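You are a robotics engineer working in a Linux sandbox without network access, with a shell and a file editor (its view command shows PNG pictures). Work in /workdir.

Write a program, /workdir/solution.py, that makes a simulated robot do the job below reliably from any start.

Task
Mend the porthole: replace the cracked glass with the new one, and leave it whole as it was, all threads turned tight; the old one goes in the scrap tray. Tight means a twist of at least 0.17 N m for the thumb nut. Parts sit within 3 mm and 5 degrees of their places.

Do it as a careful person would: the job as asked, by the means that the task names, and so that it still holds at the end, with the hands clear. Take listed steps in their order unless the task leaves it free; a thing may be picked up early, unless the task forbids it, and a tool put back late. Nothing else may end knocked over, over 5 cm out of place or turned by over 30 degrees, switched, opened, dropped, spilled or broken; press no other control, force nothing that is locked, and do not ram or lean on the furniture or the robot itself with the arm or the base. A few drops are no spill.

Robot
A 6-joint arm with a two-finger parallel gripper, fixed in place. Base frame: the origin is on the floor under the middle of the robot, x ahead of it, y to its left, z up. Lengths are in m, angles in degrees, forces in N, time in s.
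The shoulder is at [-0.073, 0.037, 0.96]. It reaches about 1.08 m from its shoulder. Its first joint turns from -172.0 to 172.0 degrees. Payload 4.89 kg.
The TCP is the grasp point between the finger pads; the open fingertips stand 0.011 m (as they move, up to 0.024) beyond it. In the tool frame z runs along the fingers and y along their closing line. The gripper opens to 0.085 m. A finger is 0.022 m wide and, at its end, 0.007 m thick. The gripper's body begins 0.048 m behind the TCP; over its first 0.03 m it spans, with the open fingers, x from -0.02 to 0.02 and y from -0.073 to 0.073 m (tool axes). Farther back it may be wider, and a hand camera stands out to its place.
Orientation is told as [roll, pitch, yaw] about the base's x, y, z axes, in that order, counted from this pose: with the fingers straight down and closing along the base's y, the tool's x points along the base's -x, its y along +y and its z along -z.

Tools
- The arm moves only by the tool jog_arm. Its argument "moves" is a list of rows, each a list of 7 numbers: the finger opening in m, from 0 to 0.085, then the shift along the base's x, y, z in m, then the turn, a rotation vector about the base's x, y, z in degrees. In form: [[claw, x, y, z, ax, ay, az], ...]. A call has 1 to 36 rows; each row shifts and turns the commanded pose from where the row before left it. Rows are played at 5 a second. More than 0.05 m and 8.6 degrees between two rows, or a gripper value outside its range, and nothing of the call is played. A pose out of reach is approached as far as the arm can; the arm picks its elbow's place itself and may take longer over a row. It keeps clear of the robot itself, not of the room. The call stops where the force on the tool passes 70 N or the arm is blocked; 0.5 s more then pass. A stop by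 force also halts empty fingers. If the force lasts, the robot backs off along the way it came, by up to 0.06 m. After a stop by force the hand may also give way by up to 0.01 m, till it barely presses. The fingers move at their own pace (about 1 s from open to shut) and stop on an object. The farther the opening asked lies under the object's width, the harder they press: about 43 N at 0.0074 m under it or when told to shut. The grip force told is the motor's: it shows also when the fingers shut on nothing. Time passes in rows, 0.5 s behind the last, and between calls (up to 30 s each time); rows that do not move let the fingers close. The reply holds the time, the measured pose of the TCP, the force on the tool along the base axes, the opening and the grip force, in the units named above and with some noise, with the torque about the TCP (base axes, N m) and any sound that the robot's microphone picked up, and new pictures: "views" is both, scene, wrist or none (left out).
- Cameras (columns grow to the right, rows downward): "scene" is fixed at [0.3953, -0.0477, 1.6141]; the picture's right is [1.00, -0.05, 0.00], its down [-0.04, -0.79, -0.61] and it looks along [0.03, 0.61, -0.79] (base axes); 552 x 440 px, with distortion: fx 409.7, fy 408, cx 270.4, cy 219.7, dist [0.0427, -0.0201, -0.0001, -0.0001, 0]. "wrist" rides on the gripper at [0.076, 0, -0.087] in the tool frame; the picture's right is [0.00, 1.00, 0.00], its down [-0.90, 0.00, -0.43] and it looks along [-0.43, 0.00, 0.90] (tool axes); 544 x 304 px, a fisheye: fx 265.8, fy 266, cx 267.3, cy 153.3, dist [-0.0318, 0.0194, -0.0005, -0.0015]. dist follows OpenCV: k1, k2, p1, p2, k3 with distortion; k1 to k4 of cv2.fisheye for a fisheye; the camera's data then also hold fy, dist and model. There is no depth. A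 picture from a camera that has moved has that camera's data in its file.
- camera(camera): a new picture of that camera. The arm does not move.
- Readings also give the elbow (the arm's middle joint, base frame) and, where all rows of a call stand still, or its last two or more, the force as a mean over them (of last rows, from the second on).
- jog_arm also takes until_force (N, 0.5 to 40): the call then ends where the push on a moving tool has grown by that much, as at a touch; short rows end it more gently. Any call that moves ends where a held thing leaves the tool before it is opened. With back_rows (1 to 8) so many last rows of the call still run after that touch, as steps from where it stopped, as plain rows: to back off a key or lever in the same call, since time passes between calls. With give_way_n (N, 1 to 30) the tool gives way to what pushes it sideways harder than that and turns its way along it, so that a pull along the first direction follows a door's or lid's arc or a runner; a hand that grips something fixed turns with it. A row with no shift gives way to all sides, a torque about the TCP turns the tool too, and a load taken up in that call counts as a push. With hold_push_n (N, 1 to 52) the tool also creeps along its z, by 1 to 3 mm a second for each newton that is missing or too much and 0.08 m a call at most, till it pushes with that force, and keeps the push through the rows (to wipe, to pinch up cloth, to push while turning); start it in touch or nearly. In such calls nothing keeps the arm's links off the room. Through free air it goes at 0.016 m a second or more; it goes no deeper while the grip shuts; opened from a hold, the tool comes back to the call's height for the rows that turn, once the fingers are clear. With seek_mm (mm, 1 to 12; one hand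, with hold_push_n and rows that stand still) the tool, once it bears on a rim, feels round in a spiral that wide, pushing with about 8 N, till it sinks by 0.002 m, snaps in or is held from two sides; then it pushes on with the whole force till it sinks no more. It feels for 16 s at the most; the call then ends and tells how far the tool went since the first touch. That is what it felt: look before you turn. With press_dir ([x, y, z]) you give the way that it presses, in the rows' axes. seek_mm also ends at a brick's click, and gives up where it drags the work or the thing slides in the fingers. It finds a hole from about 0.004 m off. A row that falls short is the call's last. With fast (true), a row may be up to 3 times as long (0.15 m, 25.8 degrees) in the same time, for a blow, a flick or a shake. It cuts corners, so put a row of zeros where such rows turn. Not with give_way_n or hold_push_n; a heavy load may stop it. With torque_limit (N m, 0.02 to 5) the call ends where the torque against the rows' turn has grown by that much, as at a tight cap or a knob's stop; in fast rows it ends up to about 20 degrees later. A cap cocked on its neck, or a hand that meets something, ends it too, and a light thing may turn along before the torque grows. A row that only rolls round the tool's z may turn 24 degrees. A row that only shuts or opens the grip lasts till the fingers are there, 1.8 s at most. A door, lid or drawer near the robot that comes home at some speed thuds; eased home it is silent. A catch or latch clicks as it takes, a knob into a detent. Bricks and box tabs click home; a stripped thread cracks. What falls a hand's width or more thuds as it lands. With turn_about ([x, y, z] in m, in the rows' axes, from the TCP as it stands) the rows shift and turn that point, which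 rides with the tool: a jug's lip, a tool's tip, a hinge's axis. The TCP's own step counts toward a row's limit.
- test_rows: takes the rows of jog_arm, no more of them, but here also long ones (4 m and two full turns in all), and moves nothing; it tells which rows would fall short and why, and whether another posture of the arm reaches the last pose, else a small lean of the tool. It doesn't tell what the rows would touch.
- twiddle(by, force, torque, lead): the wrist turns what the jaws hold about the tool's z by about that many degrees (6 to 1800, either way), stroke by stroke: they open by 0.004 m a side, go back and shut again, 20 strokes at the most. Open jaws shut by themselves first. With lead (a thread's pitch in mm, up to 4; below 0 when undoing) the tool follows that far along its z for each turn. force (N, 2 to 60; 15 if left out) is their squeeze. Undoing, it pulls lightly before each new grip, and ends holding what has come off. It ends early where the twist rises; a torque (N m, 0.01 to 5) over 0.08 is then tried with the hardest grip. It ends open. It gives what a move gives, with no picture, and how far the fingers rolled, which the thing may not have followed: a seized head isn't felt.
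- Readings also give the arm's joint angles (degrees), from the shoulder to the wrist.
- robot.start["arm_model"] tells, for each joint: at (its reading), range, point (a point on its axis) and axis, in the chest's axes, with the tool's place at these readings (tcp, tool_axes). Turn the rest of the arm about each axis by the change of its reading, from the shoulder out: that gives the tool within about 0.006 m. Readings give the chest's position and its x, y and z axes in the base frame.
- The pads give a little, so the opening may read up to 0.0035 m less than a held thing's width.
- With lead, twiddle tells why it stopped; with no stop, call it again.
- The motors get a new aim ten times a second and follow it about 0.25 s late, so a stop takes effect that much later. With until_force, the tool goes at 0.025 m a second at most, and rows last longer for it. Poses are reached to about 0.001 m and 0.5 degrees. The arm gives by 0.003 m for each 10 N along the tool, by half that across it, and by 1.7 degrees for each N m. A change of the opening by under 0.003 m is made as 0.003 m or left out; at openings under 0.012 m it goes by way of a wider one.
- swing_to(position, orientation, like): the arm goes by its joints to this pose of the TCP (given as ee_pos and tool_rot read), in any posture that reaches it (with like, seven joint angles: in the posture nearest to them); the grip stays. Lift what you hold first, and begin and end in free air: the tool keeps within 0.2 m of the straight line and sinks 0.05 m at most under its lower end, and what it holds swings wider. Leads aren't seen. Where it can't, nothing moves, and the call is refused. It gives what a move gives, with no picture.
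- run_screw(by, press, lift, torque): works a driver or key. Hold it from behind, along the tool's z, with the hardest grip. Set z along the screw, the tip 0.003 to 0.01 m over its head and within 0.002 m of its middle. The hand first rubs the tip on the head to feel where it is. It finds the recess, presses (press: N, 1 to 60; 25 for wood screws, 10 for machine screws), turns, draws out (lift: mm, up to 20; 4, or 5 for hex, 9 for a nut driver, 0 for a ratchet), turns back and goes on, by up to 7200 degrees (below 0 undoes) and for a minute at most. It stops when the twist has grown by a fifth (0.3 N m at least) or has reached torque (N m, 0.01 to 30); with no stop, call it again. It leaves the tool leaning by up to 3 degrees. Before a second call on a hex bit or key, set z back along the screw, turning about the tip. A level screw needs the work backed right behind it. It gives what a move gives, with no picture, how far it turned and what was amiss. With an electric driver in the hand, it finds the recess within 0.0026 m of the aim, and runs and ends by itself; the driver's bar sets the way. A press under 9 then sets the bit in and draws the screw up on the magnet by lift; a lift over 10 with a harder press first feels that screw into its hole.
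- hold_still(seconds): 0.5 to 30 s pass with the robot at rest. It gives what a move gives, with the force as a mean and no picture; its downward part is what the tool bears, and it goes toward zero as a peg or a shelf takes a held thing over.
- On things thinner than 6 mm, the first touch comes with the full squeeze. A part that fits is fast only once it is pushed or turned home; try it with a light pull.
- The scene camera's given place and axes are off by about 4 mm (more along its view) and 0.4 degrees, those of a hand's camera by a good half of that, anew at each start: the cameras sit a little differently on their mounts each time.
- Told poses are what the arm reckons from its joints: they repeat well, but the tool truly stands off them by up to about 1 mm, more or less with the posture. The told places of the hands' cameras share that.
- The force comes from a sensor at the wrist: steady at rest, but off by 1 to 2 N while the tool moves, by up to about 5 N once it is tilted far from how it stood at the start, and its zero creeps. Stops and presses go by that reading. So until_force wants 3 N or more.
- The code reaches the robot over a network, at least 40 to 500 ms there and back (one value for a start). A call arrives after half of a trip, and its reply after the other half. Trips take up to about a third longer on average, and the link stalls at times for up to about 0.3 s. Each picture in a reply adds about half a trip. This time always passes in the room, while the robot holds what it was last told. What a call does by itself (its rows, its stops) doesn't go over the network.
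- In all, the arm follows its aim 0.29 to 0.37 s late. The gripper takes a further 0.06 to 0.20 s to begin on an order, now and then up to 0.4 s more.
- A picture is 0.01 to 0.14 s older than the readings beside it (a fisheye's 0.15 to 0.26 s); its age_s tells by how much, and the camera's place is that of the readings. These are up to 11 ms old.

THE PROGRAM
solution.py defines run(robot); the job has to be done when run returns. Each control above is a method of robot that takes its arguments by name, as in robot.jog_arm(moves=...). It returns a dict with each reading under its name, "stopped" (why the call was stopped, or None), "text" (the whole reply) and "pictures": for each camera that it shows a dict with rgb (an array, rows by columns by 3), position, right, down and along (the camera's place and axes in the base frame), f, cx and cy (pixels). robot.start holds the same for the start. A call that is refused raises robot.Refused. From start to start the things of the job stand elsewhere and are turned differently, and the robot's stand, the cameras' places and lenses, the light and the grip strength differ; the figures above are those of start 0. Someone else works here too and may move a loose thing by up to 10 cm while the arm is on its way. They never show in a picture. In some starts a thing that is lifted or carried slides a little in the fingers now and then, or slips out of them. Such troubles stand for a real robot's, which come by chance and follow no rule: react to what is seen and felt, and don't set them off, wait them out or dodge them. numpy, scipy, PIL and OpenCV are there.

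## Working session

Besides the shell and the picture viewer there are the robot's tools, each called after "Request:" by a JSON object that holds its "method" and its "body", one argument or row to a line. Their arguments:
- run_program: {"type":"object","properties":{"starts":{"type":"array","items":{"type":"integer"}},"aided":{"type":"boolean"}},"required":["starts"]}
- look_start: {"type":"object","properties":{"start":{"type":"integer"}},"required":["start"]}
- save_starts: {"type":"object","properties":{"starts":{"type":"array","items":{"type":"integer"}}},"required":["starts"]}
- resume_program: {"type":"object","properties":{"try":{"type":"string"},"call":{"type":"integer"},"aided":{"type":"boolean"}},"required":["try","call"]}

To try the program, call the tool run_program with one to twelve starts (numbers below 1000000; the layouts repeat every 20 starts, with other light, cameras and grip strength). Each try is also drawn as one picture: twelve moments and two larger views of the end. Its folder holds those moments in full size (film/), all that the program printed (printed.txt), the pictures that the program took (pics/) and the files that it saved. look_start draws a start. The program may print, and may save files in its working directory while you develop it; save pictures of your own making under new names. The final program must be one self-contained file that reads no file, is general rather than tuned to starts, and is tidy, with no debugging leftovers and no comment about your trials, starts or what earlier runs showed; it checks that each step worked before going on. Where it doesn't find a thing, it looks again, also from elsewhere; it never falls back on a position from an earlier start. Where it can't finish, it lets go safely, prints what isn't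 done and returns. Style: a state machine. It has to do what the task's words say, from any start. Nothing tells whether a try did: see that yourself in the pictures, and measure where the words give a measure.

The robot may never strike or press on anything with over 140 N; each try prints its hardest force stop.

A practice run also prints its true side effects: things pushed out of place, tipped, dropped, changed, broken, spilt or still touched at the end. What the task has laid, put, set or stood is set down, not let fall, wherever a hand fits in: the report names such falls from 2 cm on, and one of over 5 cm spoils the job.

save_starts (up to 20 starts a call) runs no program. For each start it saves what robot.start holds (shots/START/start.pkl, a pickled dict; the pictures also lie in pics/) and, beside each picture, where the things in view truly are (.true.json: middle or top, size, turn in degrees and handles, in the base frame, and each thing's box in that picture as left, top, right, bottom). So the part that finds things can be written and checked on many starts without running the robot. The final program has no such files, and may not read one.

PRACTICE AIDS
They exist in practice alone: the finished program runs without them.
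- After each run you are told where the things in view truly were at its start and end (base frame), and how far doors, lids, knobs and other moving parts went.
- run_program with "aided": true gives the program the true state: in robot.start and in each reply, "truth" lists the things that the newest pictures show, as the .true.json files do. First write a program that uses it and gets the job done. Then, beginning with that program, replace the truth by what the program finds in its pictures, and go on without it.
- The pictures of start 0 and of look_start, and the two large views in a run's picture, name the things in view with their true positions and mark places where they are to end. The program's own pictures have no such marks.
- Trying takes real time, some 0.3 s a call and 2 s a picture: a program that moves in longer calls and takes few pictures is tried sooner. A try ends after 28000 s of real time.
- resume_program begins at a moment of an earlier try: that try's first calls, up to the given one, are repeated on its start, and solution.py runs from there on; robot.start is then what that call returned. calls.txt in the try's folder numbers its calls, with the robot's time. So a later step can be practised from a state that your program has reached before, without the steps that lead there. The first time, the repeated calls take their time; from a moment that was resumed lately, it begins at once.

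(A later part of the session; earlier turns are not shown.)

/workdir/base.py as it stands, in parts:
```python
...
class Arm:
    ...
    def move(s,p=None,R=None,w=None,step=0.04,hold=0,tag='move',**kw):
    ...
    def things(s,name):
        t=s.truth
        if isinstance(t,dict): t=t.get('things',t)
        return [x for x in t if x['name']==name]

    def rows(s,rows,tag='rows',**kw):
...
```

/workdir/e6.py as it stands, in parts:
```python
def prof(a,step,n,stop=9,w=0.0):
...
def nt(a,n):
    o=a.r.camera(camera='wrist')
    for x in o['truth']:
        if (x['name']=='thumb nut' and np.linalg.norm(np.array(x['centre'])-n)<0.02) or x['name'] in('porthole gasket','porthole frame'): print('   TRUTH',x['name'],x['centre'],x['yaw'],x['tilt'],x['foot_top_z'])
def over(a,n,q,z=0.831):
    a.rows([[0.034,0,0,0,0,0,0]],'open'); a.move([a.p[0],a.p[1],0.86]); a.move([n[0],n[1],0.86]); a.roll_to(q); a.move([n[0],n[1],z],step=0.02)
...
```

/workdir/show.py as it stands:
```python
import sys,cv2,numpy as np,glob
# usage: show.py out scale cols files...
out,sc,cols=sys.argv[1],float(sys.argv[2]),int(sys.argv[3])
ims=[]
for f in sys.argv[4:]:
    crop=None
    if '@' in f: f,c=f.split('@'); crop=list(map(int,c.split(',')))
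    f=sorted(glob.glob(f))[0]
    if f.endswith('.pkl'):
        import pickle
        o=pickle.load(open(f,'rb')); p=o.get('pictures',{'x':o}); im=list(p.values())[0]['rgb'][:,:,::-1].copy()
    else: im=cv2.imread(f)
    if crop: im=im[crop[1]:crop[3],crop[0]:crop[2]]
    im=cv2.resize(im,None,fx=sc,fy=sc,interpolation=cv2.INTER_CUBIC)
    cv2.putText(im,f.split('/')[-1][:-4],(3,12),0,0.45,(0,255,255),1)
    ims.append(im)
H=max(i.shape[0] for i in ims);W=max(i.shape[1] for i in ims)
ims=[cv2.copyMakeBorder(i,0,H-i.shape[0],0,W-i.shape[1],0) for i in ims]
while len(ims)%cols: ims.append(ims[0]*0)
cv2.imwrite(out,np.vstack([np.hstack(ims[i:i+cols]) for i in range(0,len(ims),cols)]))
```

Request:
{"method": "run_program", "body": {
  "starts": [22,43,65,87,110,131,137,152,168,181],
  "aided": true
}}

```text
start 22: the program ran to its end; ended at 50 s after 26 calls; force stops 0; side effects: none; picture: runs/008_start22/film.png
truly, at the start (base frame, m): porthole frame middle [0.573, 0.47, 0.774], turned -78.0 degrees; glass middle [0.557, 0.308, 0.755], turned -69.0 degrees; porthole gasket middle [0.573, 0.47, 0.783], turned -78.0 degrees; porthole bezel middle [0.585, 0.473, 0.792], turned -78.0 degrees; porthole guard middle [0.585, 0.473, 0.806], turned -78.0 degrees; thumb nut middle [0.619, 0.48, 0.807], turned -78.0 degrees; thumb nut middle [0.542, 0.505, 0.807], turned -78.0 degrees; thumb nut middle [0.559, 0.426, 0.807], turned -78.0 degrees; cracked glass middle [0.573, 0.47, 0.776], turned -78.0 degrees; scrap top [0.672, 0.661, 0.744], turned -96.0 degrees; white plug middle [0.596, 0.085, 0.746], turned -90.0 degrees; white plug middle [0.596, 0.055, 0.746], turned -90.0 degrees; red plug middle [0.598, 0.025, 0.746], turned -90.0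 degrees; porthole parts board middle [0.675, 0.23, 0.745], turned -90.0 degrees; red plug middle [0.598, -0.005, 0.746], turned -90.0 degrees; orange plug middle [0.598, -0.035, 0.746], turned -90.0 degrees
truly, at the end (base frame, m): porthole frame middle [0.573, 0.47, 0.774], turned -78.0 degrees; glass middle [0.557, 0.308, 0.755], turned -69.0 degrees; porthole gasket middle [0.573, 0.47, 0.783], turned -78.0 degrees; porthole bezel middle [0.585, 0.473, 0.792], turned -78.0 degrees; porthole guard middle [0.585, 0.473, 0.806], turned -78.0 degrees; thumb nut middle [0.619, 0.48, 0.807], turned -78.0 degrees; thumb nut middle [0.542, 0.505, 0.807], turned -78.0 degrees; thumb nut middle [0.559, 0.426, 0.807], turned -78.0 degrees; cracked glass middle [0.573, 0.47, 0.776], turned -78.0 degrees; scrap top [0.672, 0.661, 0.744], turned -96.0 degrees; scrap tray middle [0.672, 0.661, 0.756], turned -96.0 degrees; duster middle [0.698, 0.819, 0.76], its own corners [[0.58, 0.824, 0.741], [0.701, 0.878, 0.741], [0.81, 0.739, 0.765], [0.778, 0.833, 0.758]], 21% lying open; leaflet middle [0.949, 0.459, 0.873], turned -94.0 degrees

start 43: the program ran to its end; ended at 38 s after 26 calls; force stops 0; side effects: none; picture: runs/008_start43/film.png
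truly, at the start (base frame, m): porthole frame middle [0.708, 0.563, 0.774], turned -92.0 degrees; glass middle [0.513, 0.438, 0.756], turned 106.0 degrees; porthole gasket middle [0.708, 0.563, 0.783], turned -92.0 degrees; porthole bezel middle [0.72, 0.562, 0.792], turned -92.0 degrees; porthole guard middle [0.72, 0.562, 0.806], turned -92.0 degrees; thumb nut middle [0.755, 0.561, 0.807], turned -92.0 degrees; thumb nut middle [0.686, 0.604, 0.807], turned -92.0 degrees; thumb nut middle [0.683, 0.523, 0.807], turned -92.0 degrees; cracked glass middle [0.708, 0.563, 0.776], turned -92.0 degrees; scrap top [0.523, 0.766, 0.744], turned -82.0 degrees
truly, at the end (base frame, m): porthole frame middle [0.708, 0.563, 0.774], turned -92.0 degrees; glass middle [0.513, 0.438, 0.756], turned 106.0 degrees; thumb nut middle [0.755, 0.561, 0.807], turned -92.0 degrees; thumb nut middle [0.686, 0.604, 0.807], turned -92.0 degrees; scrap top [0.523, 0.766, 0.744], turned -82.0 degrees; scrap tray middle [0.523, 0.766, 0.756], turned -82.0 degrees; duster middle [0.648, 0.919, 0.76], its own corners [[0.53, 0.924, 0.741], [0.651, 0.978, 0.741], [0.76, 0.839, 0.765], [0.728, 0.933, 0.758]], 21% lying open

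start 65: the program ran to its end; ended at 40 s after 26 calls; force stops 0; side effects: none; picture: runs/008_start65/film.png
truly, at the start (base frame, m): porthole frame middle [0.473, 0.475, 0.774], turned -91.0 degrees; glass middle [0.743, 0.348, 0.754], turned 73.0 degrees; porthole gasket middle [0.473, 0.475, 0.783], turned -91.0 degrees; porthole bezel middle [0.484, 0.475, 0.792], turned -91.0 degrees; porthole guard middle [0.484, 0.475, 0.806], turned -91.0 degrees; thumb nut middle [0.52, 0.475, 0.807], turned -91.0 degrees; thumb nut middle [0.449, 0.516, 0.807], turned -91.0 degrees; thumb nut middle [0.449, 0.434, 0.807], turned -91.0 degrees; cracked glass middle [0.472, 0.475, 0.776], turned -91.0 degrees; scrap top [0.624, 0.663, 0.744], turned -87.0 degrees; porthole parts board middle [0.649, 0.235, 0.745], turned -97.0 degrees; white plug middle [0.546, 0.085, 0.746], turned -90.0 degrees; white plug middle [0.546, 0.055, 0.746], turned -90.0 degrees; red plug middle [0.548, 0.025, 0.746], turned -90.0 degrees; white lead middle [0.648, 0.07, 0.743]; red plug middle [0.548, -0.005, 0.746], turned -90.0 degrees
truly, at the end (base frame, m): porthole frame middle [0.473, 0.475, 0.774], turned -91.0 degrees; glass middle [0.743, 0.348, 0.754], turned 73.0 degrees; porthole gasket middle [0.473, 0.475, 0.783], turned -91.0 degrees; porthole bezel middle [0.484, 0.475, 0.792], turned -91.0 degrees; porthole guard middle [0.484, 0.475, 0.806], turned -91.0 degrees; thumb nut middle [0.52, 0.475, 0.807], turned -91.0 degrees; thumb nut middle [0.449, 0.516, 0.807], turned -91.0 degrees; thumb nut middle [0.449, 0.434, 0.807], turned -91.0 degrees; cracked glass middle [0.472, 0.475, 0.776], turned -91.0 degrees; scrap top [0.624, 0.663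, 0.744], turned -87.0 degrees; scrap tray middle [0.624, 0.663, 0.756], turned -87.0 degrees; duster middle [0.648, 0.819, 0.76], its own corners [[0.53, 0.824, 0.741], [0.651, 0.878, 0.741], [0.76, 0.739, 0.765], [0.728, 0.833, 0.758]], 21% lying open; leaflet middle [0.925, 0.5, 0.873], turned -88.0 degrees

start 87: the program ran to its end; ended at 43 s after 26 calls; force stops 0; side effects: none; picture: runs/008_start87/film.png
truly, at the start (base frame, m): porthole frame middle [0.481, 0.461, 0.774], turned -89.0 degrees; glass middle [0.613, 0.342, 0.758], turned 90.0 degrees; porthole gasket middle [0.481, 0.461, 0.783], turned -89.0 degrees; porthole bezel middle [0.493, 0.461, 0.792], turned -89.0 degrees; porthole guard middle [0.493, 0.461, 0.806], turned -89.0 degrees; thumb nut middle [0.528, 0.462, 0.807], turned -89.0 degrees; thumb nut middle [0.457, 0.501, 0.807], turned -89.0 degrees; thumb nut middle [0.458, 0.42, 0.807], turned -89.0 degrees; cracked glass middle [0.481, 0.461, 0.776], turned -89.0 degrees; scrap top [0.551, 0.642, 0.744], turned -89.0 degrees
truly, at the end (base frame, m): porthole frame middle [0.481, 0.461, 0.774], turned -89.0 degrees; glass middle [0.613, 0.342, 0.758], turned 90.0 degrees; porthole gasket middle [0.481, 0.461, 0.783], turned -89.0 degrees; porthole bezel middle [0.493, 0.461, 0.792], turned -89.0 degrees; porthole guard middle [0.493, 0.461, 0.806], turned -89.0 degrees; thumb nut middle [0.528, 0.462, 0.807], turned -89.0 degrees; thumb nut middle [0.457, 0.501, 0.807], turned -89.0 degrees; thumb nut middle [0.458, 0.42, 0.807], turned -89.0 degrees; cracked glass middle [0.481, 0.461, 0.776], turned -89.0 degrees; scrap top [0.551, 0.642, 0.744], turned -89.0 degrees; scrap tray middle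 [0.551, 0.642, 0.756], turned -89.0 degrees; duster middle [0.648, 0.819, 0.76], its own corners [[0.53, 0.824, 0.741], [0.651, 0.878, 0.741], [0.76, 0.739, 0.765], [0.728, 0.833, 0.758]], 21% lying open; leaflet middle [0.892, 0.538, 0.873], turned -87.0 degrees; porthole parts board middle [0.625, 0.23, 0.745], turned -90.0 degrees

start 110: the program ran to its end; ended at 40 s after 26 calls; force stops 0; side effects: none; picture: runs/008_start110/film.png
truly, at the start (base frame, m): porthole frame middle [0.708, 0.461, 0.774], turned -97.0 degrees; glass middle [0.543, 0.343, 0.757], turned 120.0 degrees; porthole gasket middle [0.708, 0.461, 0.783], turned -97.0 degrees; porthole bezel middle [0.719, 0.459, 0.792], turned -97.0 degrees; porthole guard middle [0.719, 0.459, 0.806], turned -97.0 degrees; thumb nut middle [0.754, 0.455, 0.807], turned -97.0 degrees; thumb nut middle [0.689, 0.504, 0.807], turned -97.0 degrees; thumb nut middle [0.68, 0.423, 0.807], turned -97.0 degrees; cracked glass middle [0.707, 0.461, 0.776], turned -97.0 degrees; scrap top [0.573, 0.67, 0.744], turned -103.0 degrees; white plug middle [0.546, 0.085, 0.746], turned -90.0 degrees; white plug middle [0.546, 0.055, 0.746], turned -90.0 degrees; red plug middle [0.548, 0.025, 0.746], turned -90.0 degrees; white lead middle [0.648, 0.07, 0.743]; porthole parts board middle [0.625, 0.23, 0.745], turned -90.0 degrees; red plug middle [0.548, -0.005, 0.746], turned -90.0 degrees
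truly, at the end (base frame, m): porthole frame middle [0.708, 0.461, 0.774], turned -97.0 degrees; glass middle [0.543, 0.343, 0.757], turned 120.0 degrees; porthole gasket middle [0.708, 0.461, 0.783], turned -97.0 degrees; porthole bezel middle [0.719, 0.459, 0.792], turned -97.0 degrees; porthole guard middle [0.719, 0.459, 0.806], turned -97.0 degrees; thumb nut middle [0.689, 0.504, 0.807], turned -97.0 degrees; thumb nut middle [0.68, 0.423, 0.807], turned -97.0 degrees; cracked glass middle [0.707, 0.461, 0.776], turned -97.0 degrees; scrap top [0.573, 0.67, 0.744], turned -103.0 degrees; scrap tray middle [0.573, 0.67, 0.756], turned -103.0 degrees; duster middle [0.648, 0.819, 0.76], its own corners [[0.53, 0.824, 0.741], [0.651, 0.878, 0.741], [0.76, 0.739, 0.765], [0.728, 0.833, 0.758]], 21% lying open; leaflet middle [0.925, 0.405, 0.873], turned -88.0 degrees

start 131: the program ran to its end; ended at 40 s after 26 calls; force stops 0; side effects: none; picture: runs/008_start131/film.png
truly, at the start (base frame, m): porthole frame middle [0.533, 0.475, 0.774], turned -91.0 degrees; glass middle [0.576, 0.344, 0.757], turned 107.0 degrees; porthole gasket middle [0.533, 0.475, 0.783], turned -91.0 degrees; porthole bezel middle [0.545, 0.475, 0.792], turned -91.0 degrees; porthole guard middle [0.545, 0.475, 0.806], turned -91.0 degrees; thumb nut middle [0.58, 0.475, 0.807], turned -91.0 degrees; thumb nut middle [0.51, 0.517, 0.807], turned -91.0 degrees; thumb nut middle [0.509, 0.435, 0.807], turned -91.0 degrees; cracked glass middle [0.533, 0.475, 0.776], turned -91.0 degrees; scrap top [0.534, 0.684, 0.744], turned -101.0 degrees
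truly, at the end (base frame, m): porthole frame middle [0.533, 0.475, 0.774], turned -91.0 degrees; glass middle [0.576, 0.344, 0.757], turned 107.0 degrees; porthole gasket middle [0.533, 0.475, 0.783], turned -91.0 degrees; porthole bezel middle [0.545, 0.475, 0.792], turned -91.0 degrees; porthole guard middle [0.545, 0.475, 0.806], turned -91.0 degrees; thumb nut middle [0.58, 0.475, 0.807], turned -91.0 degrees; thumb nut middle [0.51, 0.517, 0.807], turned -91.0 degrees; thumb nut middle [0.509, 0.435, 0.807], turned -91.0 degrees; cracked glass middle [0.533, 0.475, 0.776], turned -91.0 degrees; scrap top [0.534, 0.684, 0.744], turned -101.0 degrees; scrap tray middle [0.534, 0.684, 0.756], turned -101.0 degrees; duster middle [0.648, 0.819, 0.76], its own corners [[0.53, 0.824, 0.741], [0.651, 0.878, 0.741], [0.76, 0.739, 0.765], [0.728, 0.833, 0.758]], 21% lying open; leaflet middle [0.906, 0.466, 0.873], turned -89.0 degrees

start 137: the program ran to its end; ended at 359 s after 148 calls; force stops 0; side effects: none; picture: runs/008_start137/film.png
truly, at the start (base frame, m): porthole frame middle [0.616, 0.567, 0.774], turned -101.0 degrees; glass middle [0.676, 0.403, 0.758], turned -72.0 degrees; porthole gasket middle [0.616, 0.567, 0.783], turned -101.0 degrees; porthole bezel middle [0.627, 0.565, 0.792], turned -101.0 degrees; porthole guard middle [0.627, 0.565, 0.806], turned -101.0 degrees; thumb nut middle [0.662, 0.558, 0.807], turned -101.0 degrees; thumb nut middle [0.601, 0.612, 0.807], turned -101.0 degrees; thumb nut middle [0.585, 0.532, 0.807], turned -101.0 degrees; cracked glass middle [0.616, 0.567, 0.776], turned -101.0 degrees; scrap top [0.597, 0.762, 0.744], turned -75.0 degrees; white plug middle [0.596, 0.185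, 0.746], turned -90.0 degrees; white plug middle [0.596, 0.155, 0.746], turned -90.0 degrees; red plug middle [0.598, 0.125, 0.746], turned -90.0 degrees; red plug middle [0.598, 0.095, 0.746], turned -90.0 degrees; orange plug middle [0.598, 0.065, 0.746], turned -90.0 degrees; orange plug middle [0.598, 0.035, 0.746], turned -90.0 degrees
truly, at the end (base frame, m): porthole frame middle [0.61, 0.576, 0.774], turned -100.0 degrees; glass middle [0.676, 0.403, 0.758], turned -72.0 degrees; porthole gasket middle [0.61, 0.575, 0.783], turned -100.0 degrees; porthole bezel middle [0.622, 0.573, 0.792], turned -100.0 degrees; porthole guard middle [0.622, 0.573, 0.806], turned -100.0 degrees; thumb nut middle [0.656, 0.567, 0.807], turned -101.0 degrees; thumb nut middle [0.594, 0.62, 0.807], turned -100.0 degrees; thumb nut middle [0.579, 0.54, 0.807], turned -100.0 degrees; cracked glass middle [0.61, 0.575, 0.776], turned -101.0 degrees; scrap top [0.597, 0.762, 0.744], turned -75.0 degrees; scrap tray middle [0.597, 0.762, 0.756], turned -75.0 degrees; porthole parts board middle [0.663, 0.328, 0.745], turned -88.0 degrees; leaflet middle [0.936, 0.525, 0.873], turned -83.0 degrees; duster middle [0.698, 0.919, 0.76], its own corners [[0.58, 0.924, 0.741], [0.701, 0.978, 0.741], [0.81, 0.839, 0.765], [0.778, 0.933, 0.758]], 21% lying open; white plug middle [0.596, 0.185, 0.746], turned -90.0 degrees; white lead middle [0.698, 0.17, 0.743]

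start 152: the program ran to its end; ended at 710 s after 345 calls; force stops 0; side effects: none; picture: runs/008_start152/film.png
truly, at the start (base frame, m): porthole frame middle [0.641, 0.427, 0.774], turned -85.0 degrees; glass middle [0.651, 0.276, 0.758], turned -47.0 degrees; porthole gasket middle [0.641, 0.427, 0.783], turned -85.0 degrees; porthole bezel middle [0.653, 0.428, 0.792], turned -85.0 degrees; porthole guard middle [0.653, 0.428, 0.806], turned -85.0 degrees; thumb nut middle [0.688, 0.431, 0.807], turned -85.0 degrees; thumb nut middle [0.615, 0.466, 0.807], turned -85.0 degrees; thumb nut middle [0.621, 0.385, 0.807], turned -85.0 degrees; cracked glass middle [0.641, 0.427, 0.776], turned -85.0 degrees; scrap top [0.619, 0.616, 0.744], turned -97.0 degrees
truly, at the end (base frame, m): porthole frame middle [0.639, 0.428, 0.774], turned -85.0 degrees; glass middle [0.639, 0.428, 0.776], turned -48.0 degrees; porthole gasket middle [0.639, 0.428, 0.783], turned -85.0 degrees; porthole bezel middle [0.651, 0.429, 0.792], turned -85.0 degrees; porthole guard middle [0.651, 0.429, 0.806], turned -84.0 degrees; thumb nut middle [0.686, 0.432, 0.808], turned -101.0 degrees; thumb nut middle [0.612, 0.466, 0.807], turned -92.0 degrees; thumb nut middle [0.619, 0.385, 0.807], turned 55.0 degrees; cracked glass middle [0.618, 0.616, 0.752], turned -85.0 degrees; scrap top [0.619, 0.616, 0.744], turned -97.0 degrees; scrap tray middle [0.619, 0.616, 0.756], turned -97.0 degrees; porthole parts board middle [0.643, 0.196, 0.745], turned -94.0 degrees; leaflet middle [0.916, 0.396, 0.873], turned -88.0 degrees; duster middle [0.648, 0.769, 0.76], its own corners [[0.53, 0.774, 0.741], [0.651, 0.828, 0.741], [0.76, 0.689, 0.765], [0.728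, 0.783, 0.758]], 21% lying open; white lead middle [0.648, 0.02, 0.743]

start 168: the program ran to its end; ended at 345 s after 148 calls; force stops 0; side effects: none; picture: runs/008_start168/film.png
truly, at the start (base frame, m): porthole frame middle [0.722, 0.415, 0.774], turned -79.0 degrees; glass middle [0.65, 0.243, 0.758], turned -75.0 degrees; porthole gasket middle [0.722, 0.415, 0.783], turned -79.0 degrees; porthole bezel middle [0.733, 0.417, 0.792], turned -79.0 degrees; porthole guard middle [0.733, 0.417, 0.806], turned -79.0 degrees; thumb nut middle [0.768, 0.424, 0.807], turned -79.0 degrees; thumb nut middle [0.691, 0.451, 0.807], turned -79.0 degrees; thumb nut middle [0.706, 0.371, 0.807], turned -79.0 degrees; cracked glass middle [0.721, 0.415, 0.776], turned -79.0 degrees; scrap top [0.665, 0.61, 0.744], turned -82.0 degrees; orange plug middle [0.598, -0.085, 0.746], turned -90.0 degrees; orange plug middle [0.598, -0.115, 0.746], turned -90.0 degrees; red plug middle [0.598, -0.055, 0.746], turned -90.0 degrees; yellow plug middle [0.598, -0.145, 0.746], turned -90.0 degrees; red plug middle [0.598, -0.025, 0.746], turned -90.0 degrees; yellow plug middle [0.598, -0.175, 0.746], turned -90.0 degrees
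truly, at the end (base frame, m): porthole frame middle [0.722, 0.415, 0.774], turned -79.0 degrees; glass middle [0.65, 0.243, 0.758], turned -75.0 degrees; porthole gasket middle [0.722, 0.416, 0.783], turned -79.0 degrees; porthole bezel middle [0.733, 0.418, 0.792], turned -79.0 degrees; porthole guard middle [0.557, 0.527, 0.75], turned -80.0 degrees; thumb nut middle [0.59, 0.335, 0.747], turned -110.0 degrees; thumb nut middle [0.528, 0.335, 0.747], turned -121.0 degrees; thumb nut middle [0.488, 0.46, 0.747], turned -107.0 degrees; cracked glass middle [0.722, 0.415, 0.776], turned -79.0 degrees; scrap top [0.665, 0.61, 0.744], turned -82.0 degrees; scrap tray middle [0.665, 0.61, 0.756], turned -82.0 degrees; leaflet middle [0.97, 0.436, 0.873], turned -87.0 degrees; porthole parts board middle [0.675, 0.18, 0.745], turned -90.0 degrees; duster middle [0.698, 0.769, 0.76], its own corners [[0.58, 0.774, 0.741], [0.701, 0.828, 0.741], [0.81, 0.689, 0.765], [0.778, 0.783, 0.758]], 21% lying open; white lead middle [0.698, 0.02, 0.743]; white plug middle [0.596, 0.035, 0.746], turned -90.0 degrees

start 181: the program ran to its end; ended at 792 s after 405 calls; force stops 2, the hardest at 70 N; side effects: ph nut2 on the floor; picture: runs/008_start181/film.png
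truly, at the start (base frame, m): porthole frame middle [0.531, 0.366, 0.774], turned -84.0 degrees; glass middle [0.69, 0.198, 0.758], turned -148.0 degrees; porthole gasket middle [0.531, 0.366, 0.783], turned -84.0 degrees; porthole bezel middle [0.543, 0.367, 0.792], turned -84.0 degrees; porthole guard middle [0.543, 0.367, 0.806], turned -84.0 degrees; thumb nut middle [0.578, 0.371, 0.807], turned -84.0 degrees; thumb nut middle [0.504, 0.405, 0.807], turned -84.0 degrees; thumb nut middle [0.512, 0.324, 0.807], turned -84.0 degrees; cracked glass middle [0.531, 0.366, 0.776], turned -84.0 degrees; scrap top [0.621, 0.577, 0.744], turned -106.0 degrees; scrap tray middle [0.621, 0.577, 0.756], turned -106.0 degrees
truly, at the end (base frame, m): porthole frame middle [0.53, 0.366, 0.774], turned -84.0 degrees; glass middle [0.53, 0.366, 0.776], turned -148.0 degrees; porthole gasket middle [0.53, 0.367, 0.783], turned -85.0 degrees; porthole bezel middle [0.517, 0.358, 0.794], turned -74.0 degrees; porthole guard middle [0.573, 0.272, 0.752], turned 141.0 degrees; thumb nut middle [0.609, 0.398, 0.767], turned 91.0 degrees; thumb nut middle [0.632, 0.262, 0.747], turned -47.0 degrees; cracked glass middle [0.621, 0.578, 0.752], turned -85.0 degrees; scrap top [0.621, 0.577, 0.744], turned -106.0 degrees; scrap tray middle [0.621, 0.577, 0.756], turned -106.0 degrees; porthole parts board middle [0.691, 0.131, 0.745], turned -92.0 degrees; duster middle [0.698, 0.719, 0.76], its own corners [[0.58, 0.724, 0.741], [0.701, 0.778, 0.741], [0.81, 0.639, 0.765], [0.778, 0.733, 0.758]], 21% lying open; white plug middle [0.596, -0.015, 0.746], turned -90.0 degrees; leaflet middle [0.948, 0.351, 0.873], turned -89.0 degrees; white plug middle [0.596, -0.045, 0.746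], turned -90.0 degrees
```

```bash
cd /workdir; for d in runs/008*; do echo $d $(ls -la --time-style=full-iso $d | awk '{print $7,$9}' | egrep '000_|log.txt' | cut -c1-8); egrep  'MOVED|MISSING|GASKET|^round|TRUTH (six|end|round)|leaves|left|sound' $d/log.txt | cut -c1-230 ; done
```

```text
runs/008_start110 04:12:05 04:12:39
runs/008_start131 04:12:06 04:12:41
runs/008_start137 04:12:48 04:18:03
MOVED porthole frame [0.616 0.567 0.774] [0.61  0.576 0.774] {'name': 'porthole frame', 'centre': [0.61, 0.576, 0.774], 'size': [0.17, 0.17, 0.069], 'yaw': -100.0, 'tilt': 0, 'foot_top_z': [0.74, 0.809]}
MOVED porthole gasket [0.455 0.567] [0.61  0.575 0.783] {'name': 'porthole gasket', 'centre': [0.61, 0.575, 0.783], 'size': [0.058, 0.058, 0.008], 'yaw': -100.0, 'tilt': 0, 'foot_top_z': [0.779, 0.787]}
GASKET STAYED
runs/008_start152 04:12:27 04:34:18
TRUTH six [('asket', [0.64, 0.427, 0.783], -85.0, 0), ('b nut', [0.687, 0.431, 0.808], -131.0, 0)]
TRUTH six [('asket', [0.64, 0.427, 0.783], -85.0, 0), ('b nut', [0.687, 0.431, 0.808], -131.0, 0), ('b nut', [0.613, 0.466, 0.808], -126.0, 0)]
TRUTH six [('asket', [0.639, 0.428, 0.783], -86.0, 0), ('b nut', [0.686, 0.432, 0.808], -132.0, 0), ('b nut', [0.612, 0.466, 0.808], -127.0, 0), ('b nut', [0.619, 0.385, 0.808], -58.0, 0)]
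round0 t=659.1 [0.686, 0.4309, 0.8312] [0.1, -0.1, -140.0] F [2.2, -1.2, 0.7] T [0.07, -0.12, 0.04] w 0.0248 43.0 q 24.4 164.4 
TRUTH round [('asket', [0.639, 0.428, 0.783], -86.0, 0), ('b nut', [0.686, 0.432, 0.808], -101.0, 0), ('b nut', [0.612, 0.466, 0.808], -127.0, 0), ('b nut', [0.619, 0.385, 0.808], -58.0, 0)]
round0 t=682.0 [0.6126, 0.4658, 0.8324] [0.3, -0.1, -134.7] F [3.3, -0.6, 0.3] T [0.08, -0.01, 0.05] w 0.0245 43.3 q 29.6 164.3 
TRUTH round [('asket', [0.639, 0.428, 0.783], -85.0, 0), ('b nut', [0.686, 0.432, 0.808], -101.0, 0), ('b nut', [0.612, 0.466, 0.807], -92.0, 0), ('b nut', [0.619, 0.385, 0.808], -58.0, 0)]
round0 t=702.6 [0.6193, 0.3845, 0.8332] [0.1, -0.1, -56.0] F [-1.0, 0.3, 1.1] T [0.0, -0.14, -0.06] w 0.0248 42.6 q 23.2 79.1 stopped in row 28: the torque grew by the amount asked; the commanded pose is now the meas
TRUTH round [('asket', [0.639, 0.428, 0.783], -85.0, 0), ('b nut', [0.686, 0.432, 0.808], -101.0, 0), ('b nut', [0.612, 0.466, 0.807], -92.0, 0), ('b nut', [0.619, 0.385, 0.807], 55.0, 0)]
TRUTH end [('asket', [0.639, 0.428, 0.783], -85.0, 0), ('b nut', [0.686, 0.432, 0.808], -101.0, 0), ('b nut', [0.612, 0.466, 0.807], -92.0, 0), ('b nut', [0.619, 0.385, 0.807], 55.0, 0)]
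runs/008_start168 04:12:28 04:22:48
move t=330.9 [0.7237, 0.4151, 0.8601] [-0.1, 0.1, 11.2] F [-1.0, 0.7, -0.4] T [-0.1, -0.13, -0.01] w 0.0504 0.1 q 22.2 11.0 stopped in row 1: the held thing left the tool; the commanded pose is now the measured one
MOVED porthole gasket [0.56  0.415] [0.722 0.416 0.783] {'name': 'porthole gasket', 'centre': [0.722, 0.416, 0.783], 'size': [0.058, 0.058, 0.008], 'yaw': -79.0, 'tilt': 0, 'foot_top_z': [0.779, 0.787]}
GASKET STAYED
runs/008_start181 04:12:05 04:31:02
move t=262.9 [0.6686, 0.2854, 0.863] [-0.1, 0.0, -8.2] F [-0.4, -1.1, -0.8] T [0.15, -0.07, -0.01] w 0.0156 0.1 q 13.7 21.8 stopped in row 6: the held thing left the tool; the commanded pose is now the measured one
move t=278.6 [0.5294, 0.3658, 0.8479] [0.0, -0.1, 6.1] F [-0.2, -0.6, -0.5] T [0.1, -0.03, -0.02] w 0.0 27.2 q 25.0 18.9 stopped in row 6: the held thing left the tool; the commanded pose is now the measured one
MOVED porthole guard [0.51  0.201] [0.53031437 0.36577179 0.806     ] {'name': 'porthole guard', 'centre': [0.542, 0.367, 0.806], 'size': [0.099, 0.088, 0.02], 'yaw': -84.0, 'tilt': 0, 'foot_top_z': [0.796, 0.816]}
TRUTH six [('asket', [0.53, 0.367, 0.783], -84.0, 0)]
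TRUTH six [('asket', [0.53, 0.367, 0.783], -84.0, 0)]
MOVED thumb nut [0.668 0.286] [0.631 0.261 0.751] {'name': 'thumb nut', 'centre': [0.631, 0.261, 0.751], 'size': [0.025, 0.025, 0.014], 'yaw': -41.0, 'tilt': 160, 'foot_top_z': [0.738, 0.764]}
TRUTH six [('asket', [0.53, 0.367, 0.783], -84.0, 0)]
round0 t=614.0 [0.5763, 0.3726, 0.8294] [-0.1, -0.2, -140.4] F [0.8, -0.5, 0.3] T [0.1, 0.1, -0.02] w 0.0156 0.0 q 23.6 164.0 
TRUTH round [('asket', [0.53, 0.367, 0.783], -85.0, 0)]
round0 t=635.7 [0.5019, 0.4046, 0.8308] [-0.1, 0.0, -134.7] F [-0.1, -0.9, 0.0] T [0.14, -0.01, 0.0] w 0.0156 0.1 q 29.5 164.2 
TRUTH round [('asket', [0.53, 0.367, 0.783], -85.0, 0)]
round0 t=656.9 [0.5093, 0.3242, 0.8313] [0.1, 0.1, -142.6] F [0.3, -0.9, 0.6] T [0.15, 0.03, 0.0] w 0.0161 0.2 q 21.8 164.4 
TRUTH round [('asket', [0.53, 0.367, 0.783], -85.0, 0)]
round1 t=677.8 [0.5747, 0.3728, 0.8325] [0.0, -0.1, -140.1] F [1.2, -1.0, 0.0] T [0.15, 0.16, -0.01] w 0.0156 0.0 q 23.8 163.8 
TRUTH round [('asket', [0.53, 0.367, 0.783], -85.0, 0)]
round1 t=699.2 [0.4999, 0.4044, 0.8341] [-0.2, 0.1, -134.3] F [0.2, -0.6, 0.3] T [0.1, 0.02, -0.01] w 0.0165 0.0 q 29.6 163.9 
TRUTH round [('asket', [0.53, 0.367, 0.783], -85.0, 0)]
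round1 t=720.0 [0.5079, 0.3243, 0.8343] [-0.1, 0.1, -142.3] F [0.3, -1.2, 0.8] T [0.18, 0.04, 0.0] w 0.0161 0.2 q 21.8 164.1 
TRUTH round [('asket', [0.53, 0.367, 0.783], -85.0, 0)]
round2 t=740.7 [0.5732, 0.373, 0.8362] [-0.2, -0.1, -140.5] F [0.6, -1.5, 0.4] T [0.23, 0.1, 0.01] w 0.0165 0.0 q 23.8 164.2 
TRUTH round [('asket', [0.53, 0.367, 0.783], -85.0, 0)]
round2 t=761.5 [0.4987, 0.4051, 0.8375] [0.0, -0.2, -134.7] F [0.3, -1.9, 0.4] T [0.29, 0.06, 0.0] w 0.0161 0.1 q 29.7 164.4 
TRUTH round [('asket', [0.53, 0.367, 0.783], -85.0, 0)]
round2 t=782.9 [0.5057, 0.3244, 0.8378] [-0.1, -0.1, -142.4] F [0.3, -1.6, 0.5] T [0.23, 0.04, 0.01] w 0.0156 0.1 q 21.9 164.3 
TRUTH round [('asket', [0.53, 0.367, 0.783], -85.0, 0)]
TRUTH end [('asket', [0.53, 0.367, 0.783], -85.0, 0)]
runs/008_start22 04:12:47 04:13:27
runs/008_start43 04:12:27 04:13:00
runs/008_start65 04:12:05 04:12:41
runs/008_start87 04:12:27 04:13:04
```

```bash
cd /workdir; echo 137; grep -v 'mean f' runs/008_start137/log.txt | sed -n '17,40p' | cut -c1-175; echo 168;  grep -v 'mean f' runs/008_start168/log.txt | tail -22 | head -8 | cut -c1-175;  echo 152; grep '^stroke\|^down\|^push\|^lift' runs/008_start152/log.txt | tail -27 | head -14| cut -c1-125
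```

```text
137
move t=51.3 [0.604, 0.725, 0.8703] [-0.1, -0.1, 0.0] F [0.3, 0.2, 0.4] T [-0.02, 0.05, 0.0] w 0.0852 0.0 q 44.6 44.6 
move t=53.6 [0.6237, 0.5305, 0.8597] [0.2, -0.2, -10.9] F [0.0, 0.3, 0.2] T [-0.03, 0.01, 0.02] w 0.0852 0.0 q 33.3 44.2 
move t=55.7 [0.6697, 0.5216, 0.86] [0.1, -0.2, -10.9] F [0.4, -0.1, 0.2] T [0.0, 0.06, -0.01] w 0.0343 0.0 q 30.9 41.9 
roll t=58.0 [0.6695, 0.5214, 0.86] [0.2, -0.2, -135.3] F [0.0, 0.0, 0.5] T [0.0, 0.01, 0.0] w 0.0343 0.1 q 31.0 166.3 
move t=59.4 [0.6698, 0.5216, 0.831] [0.2, -0.2, -135.1] F [0.3, -0.1, 0.1] T [0.02, 0.04, 0.01] w 0.0343 0.0 q 31.0 166.1 
stroke0 t=63.9 [0.6699, 0.5218, 0.8324] [0.0, -0.2, -161.8] F [-0.2, -0.1, -0.4] T [0.02, -0.02, 0.0] w 0.0163 0.0 q 30.9 -167.3 
back t=68.5 [0.6701, 0.522, 0.8324] [0.0, -0.2, -135.0] F [-0.3, -0.3, 0.6] T [0.03, -0.03, 0.01] w 0.0324 0.1 q 31.0 166.0 
stroke1 t=72.9 [0.6693, 0.5214, 0.8332] [0.0, -0.1, -161.7] F [0.2, 0.1, -0.5] T [-0.01, 0.04, 0.0] w 0.0163 0.0 q 30.9 -167.4 
back t=77.5 [0.6699, 0.5213, 0.8337] [0.2, -0.1, -135.3] F [-0.2, -0.3, -0.4] T [0.04, -0.02, 0.02] w 0.0324 0.1 q 31.0 166.3 
stroke2 t=81.9 [0.6698, 0.5219, 0.8347] [0.1, 0.0, -161.8] F [-0.2, -0.1, -0.6] T [0.02, -0.03, -0.01] w 0.0163 0.1 q 31.0 -167.2 
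back t=86.4 [0.6697, 0.5217, 0.8354] [0.0, -0.1, -135.2] F [0.5, 0.0, -0.5] T [-0.01, 0.07, -0.01] w 0.0324 0.1 q 30.9 166.2 
stroke3 t=90.9 [0.6694, 0.5218, 0.8359] [0.0, 0.0, -161.8] F [0.0, -0.3, -0.3] T [0.05, 0.02, 0.01] w 0.0163 0.1 q 31.0 -167.2 
back t=95.4 [0.67, 0.5215, 0.8364] [0.4, -0.1, -135.3] F [-0.3, 0.0, -0.6] T [0.01, -0.03, 0.0] w 0.0324 0.1 q 31.0 166.4 
stroke4 t=99.9 [0.6699, 0.522, 0.8378] [0.1, -0.1, -161.6] F [0.2, -0.5, 0.5] T [0.07, 0.03, 0.0] w 0.0163 0.1 q 31.0 -167.5 
back t=104.4 [0.6696, 0.5219, 0.8382] [0.0, -0.2, -135.3] F [0.2, -0.3, 0.1] T [0.06, 0.04, 0.0] w 0.0324 0.2 q 31.0 166.2 
stroke5 t=108.9 [0.6698, 0.5218, 0.8388] [0.1, -0.2, -161.8] F [-0.1, 0.2, -0.1] T [-0.04, 0.0, -0.01] w 0.0163 0.1 q 31.0 -167.2 
back t=113.4 [0.6699, 0.5219, 0.8389] [0.2, -0.1, -135.4] F [0.3, 0.0, 0.1] T [0.01, 0.06, 0.02] w 0.0324 0.0 q 31.0 166.4 
stroke6 t=117.8 [0.6699, 0.5215, 0.8406] [0.2, -0.3, -161.7] F [-0.1, -0.1, 0.0] T [0.02, 0.0, -0.01] w 0.0163 0.0 q 31.0 -167.3 
pull t=119.5 [0.6698, 0.5218, 0.8446] [0.2, -0.3, -161.9] F [-0.3, 0.3, -0.1] T [-0.04, -0.02, -0.03] w 0.0163 0.1 q 31.0 -167.1 
move t=121.0 [0.67, 0.5218, 0.8637] [0.2, -0.2, -161.9] F [-0.4, 0.0, -0.5] T [0.0, -0.04, -0.01] w 0.0163 0.0 q 31.0 -167.1 
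roll t=123.8 [0.6694, 0.5218, 0.863] [0.1, 0.0, 0.8] F [-0.2, 0.1, 0.0] T [-0.01, -0.01, -0.02] w 0.0163 0.0 q 30.9 30.1 
move t=126.5 [0.7606, 0.5306, 0.8627] [0.1, 0.0, 0.9] F [-0.1, -0.3, -0.4] T [0.04, 0.0, -0.01] w 0.0163 0.1 q 28.3 27.4 
move t=128.8 [0.7606, 0.5307, 0.7798] [0.1, 0.0, 1.0] F [-0.3, 0.0, -0.1] T [0.01, -0.03, 0.02] w 0.0163 0.0 q 28.3 27.4 
down t=131.3 [0.7608, 0.5306, 0.7679] [0.1, 0.0, 1.0] F [0.6, 0.2, 0.3] T [-0.03, 0.1, 0.01] w 0.0163 0.1 q 28.3 27.4 
168
move t=306.6 [0.7222, 0.4146, 0.8704] [-0.3, -0.1, 10.7] F [0.2, 0.4, -0.8] T [-0.06, 0.02, -0.02] w 0.0155 41.9 q 22.3 11.6 
move t=309.7 [0.5451, 0.5247, 0.8601] [-0.1, 0.0, 10.7] F [0.0, 0.6, -0.4] T [-0.08, -0.01, 0.0] w 0.0155 42.0 q 36.5 25.7 
move t=311.7 [0.5452, 0.5246, 0.7825] [-0.1, 0.0, 10.7] F [-0.2, 0.6, -0.3] T [-0.09, -0.03, 0.01] w 0.0155 41.9 q 36.5 25.7 
down t=313.8 [0.5456, 0.5251, 0.7763] [-0.1, 0.0, 10.7] F [-0.6, 0.3, 0.1] T [-0.06, -0.09, 0.01] w 0.0155 41.8 q 36.5 25.7 stopped in row 6: the force on the tool changed by 
open t=315.4 [0.5456, 0.5251, 0.7764] [-0.1, 0.0, 10.7] F [-0.6, 0.2, -0.3] T [-0.05, -0.09, 0.01] w 0.0353 0.2 q 36.5 25.7 
move t=316.9 [0.5448, 0.5245, 0.8598] [-0.1, 0.0, 10.7] F [0.0, 0.4, -0.4] T [-0.06, 0.0, -0.01] w 0.0353 0.0 q 36.5 25.7 
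move t=318.0 [0.5448, 0.5243, 0.8699] [-0.1, 0.0, 10.7] F [0.0, 0.5, -0.3] T [-0.08, -0.02, -0.02] w 0.0353 0.1 q 36.5 25.7 
move t=320.5 [0.7219, 0.4141, 0.8597] [-0.1, 0.1, 11.2] F [-0.5, 0.5, 0.1] T [-0.08, -0.07, 0.0] w 0.0853 0.1 q 22.2 10.9 
152
down t=316.4 [0.4795, 0.4269, 0.7686] [-0.3, 0.1, 5.3] F [-1.0, 0.3, -0.8] T [-0.04, -0.14, 0.01] w 0.0601 39.5 q 32.6 27.4 s
down t=337.2 [0.6186, 0.6158, 0.7733] [0.1, -0.1, 4.8] F [-0.3, -0.6, 0.6] T [0.09, -0.05, 0.01] w 0.0518 42.4 q 38.5 33.7 st
down t=363.1 [0.6403, 0.4274, 0.7966] [0.2, 0.2, 4.8] F [-0.6, 0.5, 1.0] T [-0.07, -0.07, 0.01] w 0.0515 42.7 q 25.6 20.8 sto
down t=387.1 [0.6419, 0.4272, 0.8083] [0.0, -0.1, 5.2] F [-0.5, 0.2, 0.9] T [-0.05, -0.07, 0.03] w 0.0601 39.8 q 25.6 20.4 st
push t=389.6 [0.6419, 0.4272, 0.8083] [0.0, -0.1, 5.2] F [-0.4, 0.3, 1.5] T [-0.04, -0.1, 0.02] w 0.0601 39.9 q 25.6 20.4 sto
down t=414.5 [0.6395, 0.4265, 0.8332] [-0.1, 0.0, 5.1] F [-0.6, 0.1, 0.7] T [0.0, -0.08, 0.0] w 0.0155 43.8 q 25.7 20.5 stopp
down t=439.0 [0.6871, 0.4311, 0.8399] [0.1, 0.1, -170.0] F [-0.6, 0.3, 0.8] T [-0.02, -0.12, 0.0] w 0.0248 43.2 q 24.4 -165.6
stroke0 t=442.8 [0.6883, 0.4316, 0.8371] [0.1, 0.4, -143.2] F [4.9, 1.6, -2.1] T [0.1, -0.12, 0.03] w 0.0248 43.3 q 24.4 167.
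stroke1 t=452.3 [0.6866, 0.4303, 0.8371] [0.1, 0.0, -142.9] F [0.0, -3.0, 2.0] T [0.07, -0.03, 0.02] w 0.0248 43.3 q 24.4 167
stroke2 t=461.2 [0.6867, 0.4305, 0.8358] [0.2, 0.1, -142.6] F [0.0, -2.2, 3.2] T [-0.12, -0.07, 0.02] w 0.0245 42.6 q 24.4 16
stroke3 t=470.0 [0.6869, 0.4307, 0.8344] [0.1, 0.1, -142.6] F [3.7, -0.6, 2.7] T [-0.07, 0.1, 0.03] w 0.0241 43.0 q 24.4 167.
stroke4 t=479.0 [0.6867, 0.4307, 0.8332] [0.2, -0.1, -142.8] F [0.3, -2.1, 2.9] T [-0.14, 0.04, 0.02] w 0.0245 42.6 q 24.4 16
stroke5 t=487.5 [0.6873, 0.4305, 0.8316] [0.0, 0.0, -142.7] F [2.9, -0.2, 0.5] T [-0.08, -0.05, 0.02] w 0.0245 42.9 q 24.3 16
down t=516.1 [0.6121, 0.4659, 0.8379] [0.2, 0.2, -164.8] F [0.0, 0.2, 1.3] T [-0.01, -0.02, 0.0] w 0.0248 43.2 q 29.6 -165.6 
```

```bash
cd /workdir; echo 137; grep -v 'mean f' runs/008_start137/log.txt | sed -n '1,17p' | cut -c1-215 | cut -d' ' -f1-12,22-; echo 168;  grep -v 'mean f' runs/008_start168/log.txt | tail -14 | head -7 | cut -c1-175; echo 181; grep -B4 -A2 'held thing' runs/008_start181/log.txt | cut -c1-135
```

```text
137
move t=3.2 [0.5962, 0.5675, 1.0593] [0.2, 14.9, 0.1] F [0.0, 0.1, 0.9] 33.0 
move t=5.9 [0.616, 0.5673, 0.9301] [0.1, 0.0, 0.2] F [0.4, -0.6, 0.5] 35.6 
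move t=10.2 [0.6161, 0.567, 0.8605] [0.0, 0.0, -90.2] F [-0.1, -0.1, 0.5] 126.1 
move t=14.6 [0.616, 0.5671, 0.8607] [0.2, 0.1, 0.1] F [0.6, -0.2, 0.0] 35.7 
move t=18.9 [0.616, 0.5671, 0.8607] [0.1, -0.1, 90.0] F [0.3, -0.3, 0.7] -54.2 
move t=23.2 [0.616, 0.5672, 0.8606] [0.0, -0.3, 179.1] F [0.9, 0.1, 0.6] -143.2 
roll t=26.5 [0.616, 0.5671, 0.8606] [-0.2, -0.1, 5.9] F [0.9, -0.1, -0.1] 30.1 
move t=28.8 [0.6765, 0.4028, 0.9204] [0.0, -0.2, 0.0] F [-0.1, -0.1, 0.5] 22.7 
move t=32.5 [0.6763, 0.4029, 0.8504] [-0.2, -0.2, -70.0] F [0.6, -0.4, 0.3] 92.8 
move t=38.1 [0.6763, 0.4029, 0.8506] [0.2, -0.2, 69.9] F [0.0, -0.1, 0.4] -47.3 
move t=41.9 [0.6763, 0.4028, 0.8507] [0.0, -0.1, 0.0] F [0.5, 0.1, 0.4] 22.7 
move t=43.9 [0.6763, 0.4034, 0.8101] [0.0, -0.1, 0.0] F [0.5, -0.6, 0.0] 22.7 
move t=46.1 [0.6756, 0.4031, 0.9004] [0.0, -0.1, 0.0] F [0.7, -0.4, 0.1] 22.7 
move t=49.2 [0.6042, 0.7261, 0.8998] [0.1, -0.3, 0.0] F [0.6, -0.4, 0.1] 44.7 
     >> out of reach, approached as far 3 at its end (1 is at the shoulder); short by 0.037 m and 0.0 degrees)
SPOTS [(array([0.455, 0.567]), 0.055), (array([0.455, 0.457]), 0.055), (array([0.753, 0.567]), 0.028), (array([0.753, 0.507]),
move t=51.3 [0.604, 0.725, 0.8703] [-0.1, -0.1, 0.0] F [0.3, 0.2, 0.4] 44.6 
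168
move t=322.8 [0.724, 0.4151, 0.8598] [-0.1, 0.1, 11.2] F [-0.2, 0.4, -0.4] T [-0.08, -0.03, 0.01] w 0.0724 0.0 q 22.2 11.0 
move t=324.3 [0.7241, 0.415, 0.8079] [-0.1, 0.1, 11.2] F [0.2, -0.1, 0.5] T [0.0, 0.03, 0.01] w 0.0724 0.1 q 22.2 11.0 
grip t=325.9 [0.7241, 0.415, 0.8082] [-0.1, 0.0, 11.2] F [-0.2, -0.3, 0.4] T [0.07, -0.03, 0.02] w 0.0601 37.4 q 22.2 10.9 
lift t=329.5 [0.7239, 0.4155, 0.8401] [-0.1, 0.0, 11.2] F [-0.4, 0.6, -2.0] T [-0.1, -0.06, -0.01] w 0.0601 37.7 q 22.2 11.0 
move t=330.9 [0.7237, 0.4151, 0.8601] [-0.1, 0.1, 11.2] F [-1.0, 0.7, -0.4] T [-0.1, -0.13, -0.01] w 0.0504 0.1 q 22.2 11.0 stopped in row 1: the held thing left the tool; the
move t=333.5 [0.5597, 0.4151, 0.8602] [-0.1, 0.0, 11.2] F [0.3, 0.4, 0.3] T [-0.07, 0.04, 0.0] w 0.0504 0.0 q 27.8 16.6 
move t=335.6 [0.5607, 0.4153, 0.775] [-0.1, 0.1, 11.2] F [-0.7, 0.8, 0.5] T [-0.12, -0.1, 0.01] w 0.0504 0.0 q 27.8 16.6 
181
stroke6 t=256.2 [0.5111, 0.3229, 0.8405] [0.1, -0.2, -170.8] F [0.0, -0.4, -1.4] T [0.07, 0.02, 0.0] w 0.0244 42.9 q 21.6 -167.5 
pull t=257.5 [0.5108, 0.323, 0.8445] [0.1, -0.2, -171.0] F [0.2, -0.4, -1.0] T [0.07, 0.02, 0.0] w 0.0244 42.4 q 21.6 -167.4 
move t=258.4 [0.5109, 0.3229, 0.8629] [0.1, -0.2, -171.0] F [0.1, -0.7, -0.9] T [0.11, 0.02, 0.0] w 0.0244 42.3 q 21.6 -167.4 
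roll t=260.9 [0.5108, 0.3229, 0.8628] [-0.2, -0.2, -8.2] F [0.2, -0.9, -0.9] T [0.15, 0.02, -0.01] w 0.0244 42.0 q 21.8 30.0 
move t=262.9 [0.6686, 0.2854, 0.863] [-0.1, 0.0, -8.2] F [-0.4, -1.1, -0.8] T [0.15, -0.07, -0.01] w 0.0156 0.1 q 13.7 21.8 stopped in 
move t=264.3 [0.6672, 0.2858, 0.7769] [-0.1, -0.1, -8.2] F [0.3, -0.5, -0.4] T [0.1, 0.06, -0.01] w 0.0156 0.1 q 13.7 21.9 
down t=266.4 [0.6679, 0.2859, 0.7648] [-0.1, -0.1, -8.2] F [-0.3, -1.0, 0.4] T [0.16, -0.03, -0.02] w 0.0156 0.1 q 13.7 21.9 
--
     >> mean force: [0.76, -1.35, 0.06]
move t=274.7 [0.5295, 0.3661, 0.8329] [0.0, 0.0, 6.1] F [-0.2, -0.9, 0.9] T [0.14, -0.03, -0.01] w 0.0304 0.0 q 25.0 18.9 
grip t=276.2 [0.5295, 0.3662, 0.8331] [0.0, -0.1, 6.1] F [-0.1, -0.6, 0.8] T [0.11, 0.01, -0.01] w 0.0156 43.6 q 25.0 18.9 
     >> mean force: [-0.18, -0.85, 0.86]
move t=278.6 [0.5294, 0.3658, 0.8479] [0.0, -0.1, 6.1] F [-0.2, -0.6, -0.5] T [0.1, -0.03, -0.02] w 0.0 27.2 q 25.0 18.9 stopped in row
move t=279.5 [0.5297, 0.3663, 0.87] [0.0, -0.1, 6.1] F [-0.2, -0.9, -0.4] T [0.14, 0.0, 0.0] w 0.0 31.9 q 24.9 18.9 
move t=281.6 [0.5092, 0.2015, 0.86] [0.0, -0.1, 6.1] F [0.1, 0.0, -1.0] T [0.03, 0.03, -0.01] w 0.0 31.8 q 8.4 2.3 
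```

```bash
cd /workdir; tail -4 runs/008_start152/calls.txt; sed -n '/^def prof/,/^def run/p' e6.py | head -n -1 > e8.py; cat >> e8.py <<'E'
def run(robot):
    a=Arm(robot); o=robot.camera(camera='wrist'); a.truth=o['truth']
    nuts=[np.array(x['centre']) for x in a.things('thumb nut')]
    for n in nuts:
        over(a,n,-160); a.rows([[0,0,0,0,0,0,0]],'grip'); prof(a,-6,53,0.27); nt(a,n)
    for n in nuts:
        over(a,n,-100); a.rows([[0,0,0,0,0,0,0]],'grip'); prof(a,-4,40,0.27); nt(a,n)
    n=nuts[0]
    over(a,n,100); a.rows([[0,0,0,0,0,0,0]],'grip'); prof(a,4,12); prof(a,20,5); nt(a,n)
    a.rows([[0,0,0,0,0,0,-5]]*36,'tl',torque_limit=0.12); nt(a,n);  prof(a,-3,20,0.27); nt(a,n)
    a.rows([[0.034,0,0,0,0,0,0]],'open'); a.move([n[0],n[1],0.9])
    for d in (0.00004,0.00006,0.00014):
        a.rows([[0.034,d,0,0,0,0,0.04]]*36,'round %g'%d)
E
cat base.py e8.py > solution.py; R=runs/008_start181; ls $R | grep nut_ | tr '\n' ' '; python3 show.py v/a.png 1.5 2 $(ls $R/*nut_near.pkl | tail -1) $(ls $R/*nut_near.pkl | head -1) $(ls runs/008_start152/*nut_held.pkl | sed -n '7p;8p')
```

```text
342 706.4 s jog_arm
343 709.1 s jog_arm
344 709.3 s camera
345 709.7 s camera
013_nut_held.pkl 014_nut_held.pkl 016_nut_held.pkl 017_nut_held.pkl 019_nut_held.pkl 020_nut_held.pkl 049_nut_far.pkl 050_nut_near.pkl 051_nut_grip.pkl 052_nut_held.pkl 056_nut_far.pkl 057_nut_near.pkl 058_nut_grip.pkl 059_nut_held.pkl 063_nut_far.pkl 064_nut_near.pkl 065_nut_grip.pkl 066_nut_held.pkl 
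```

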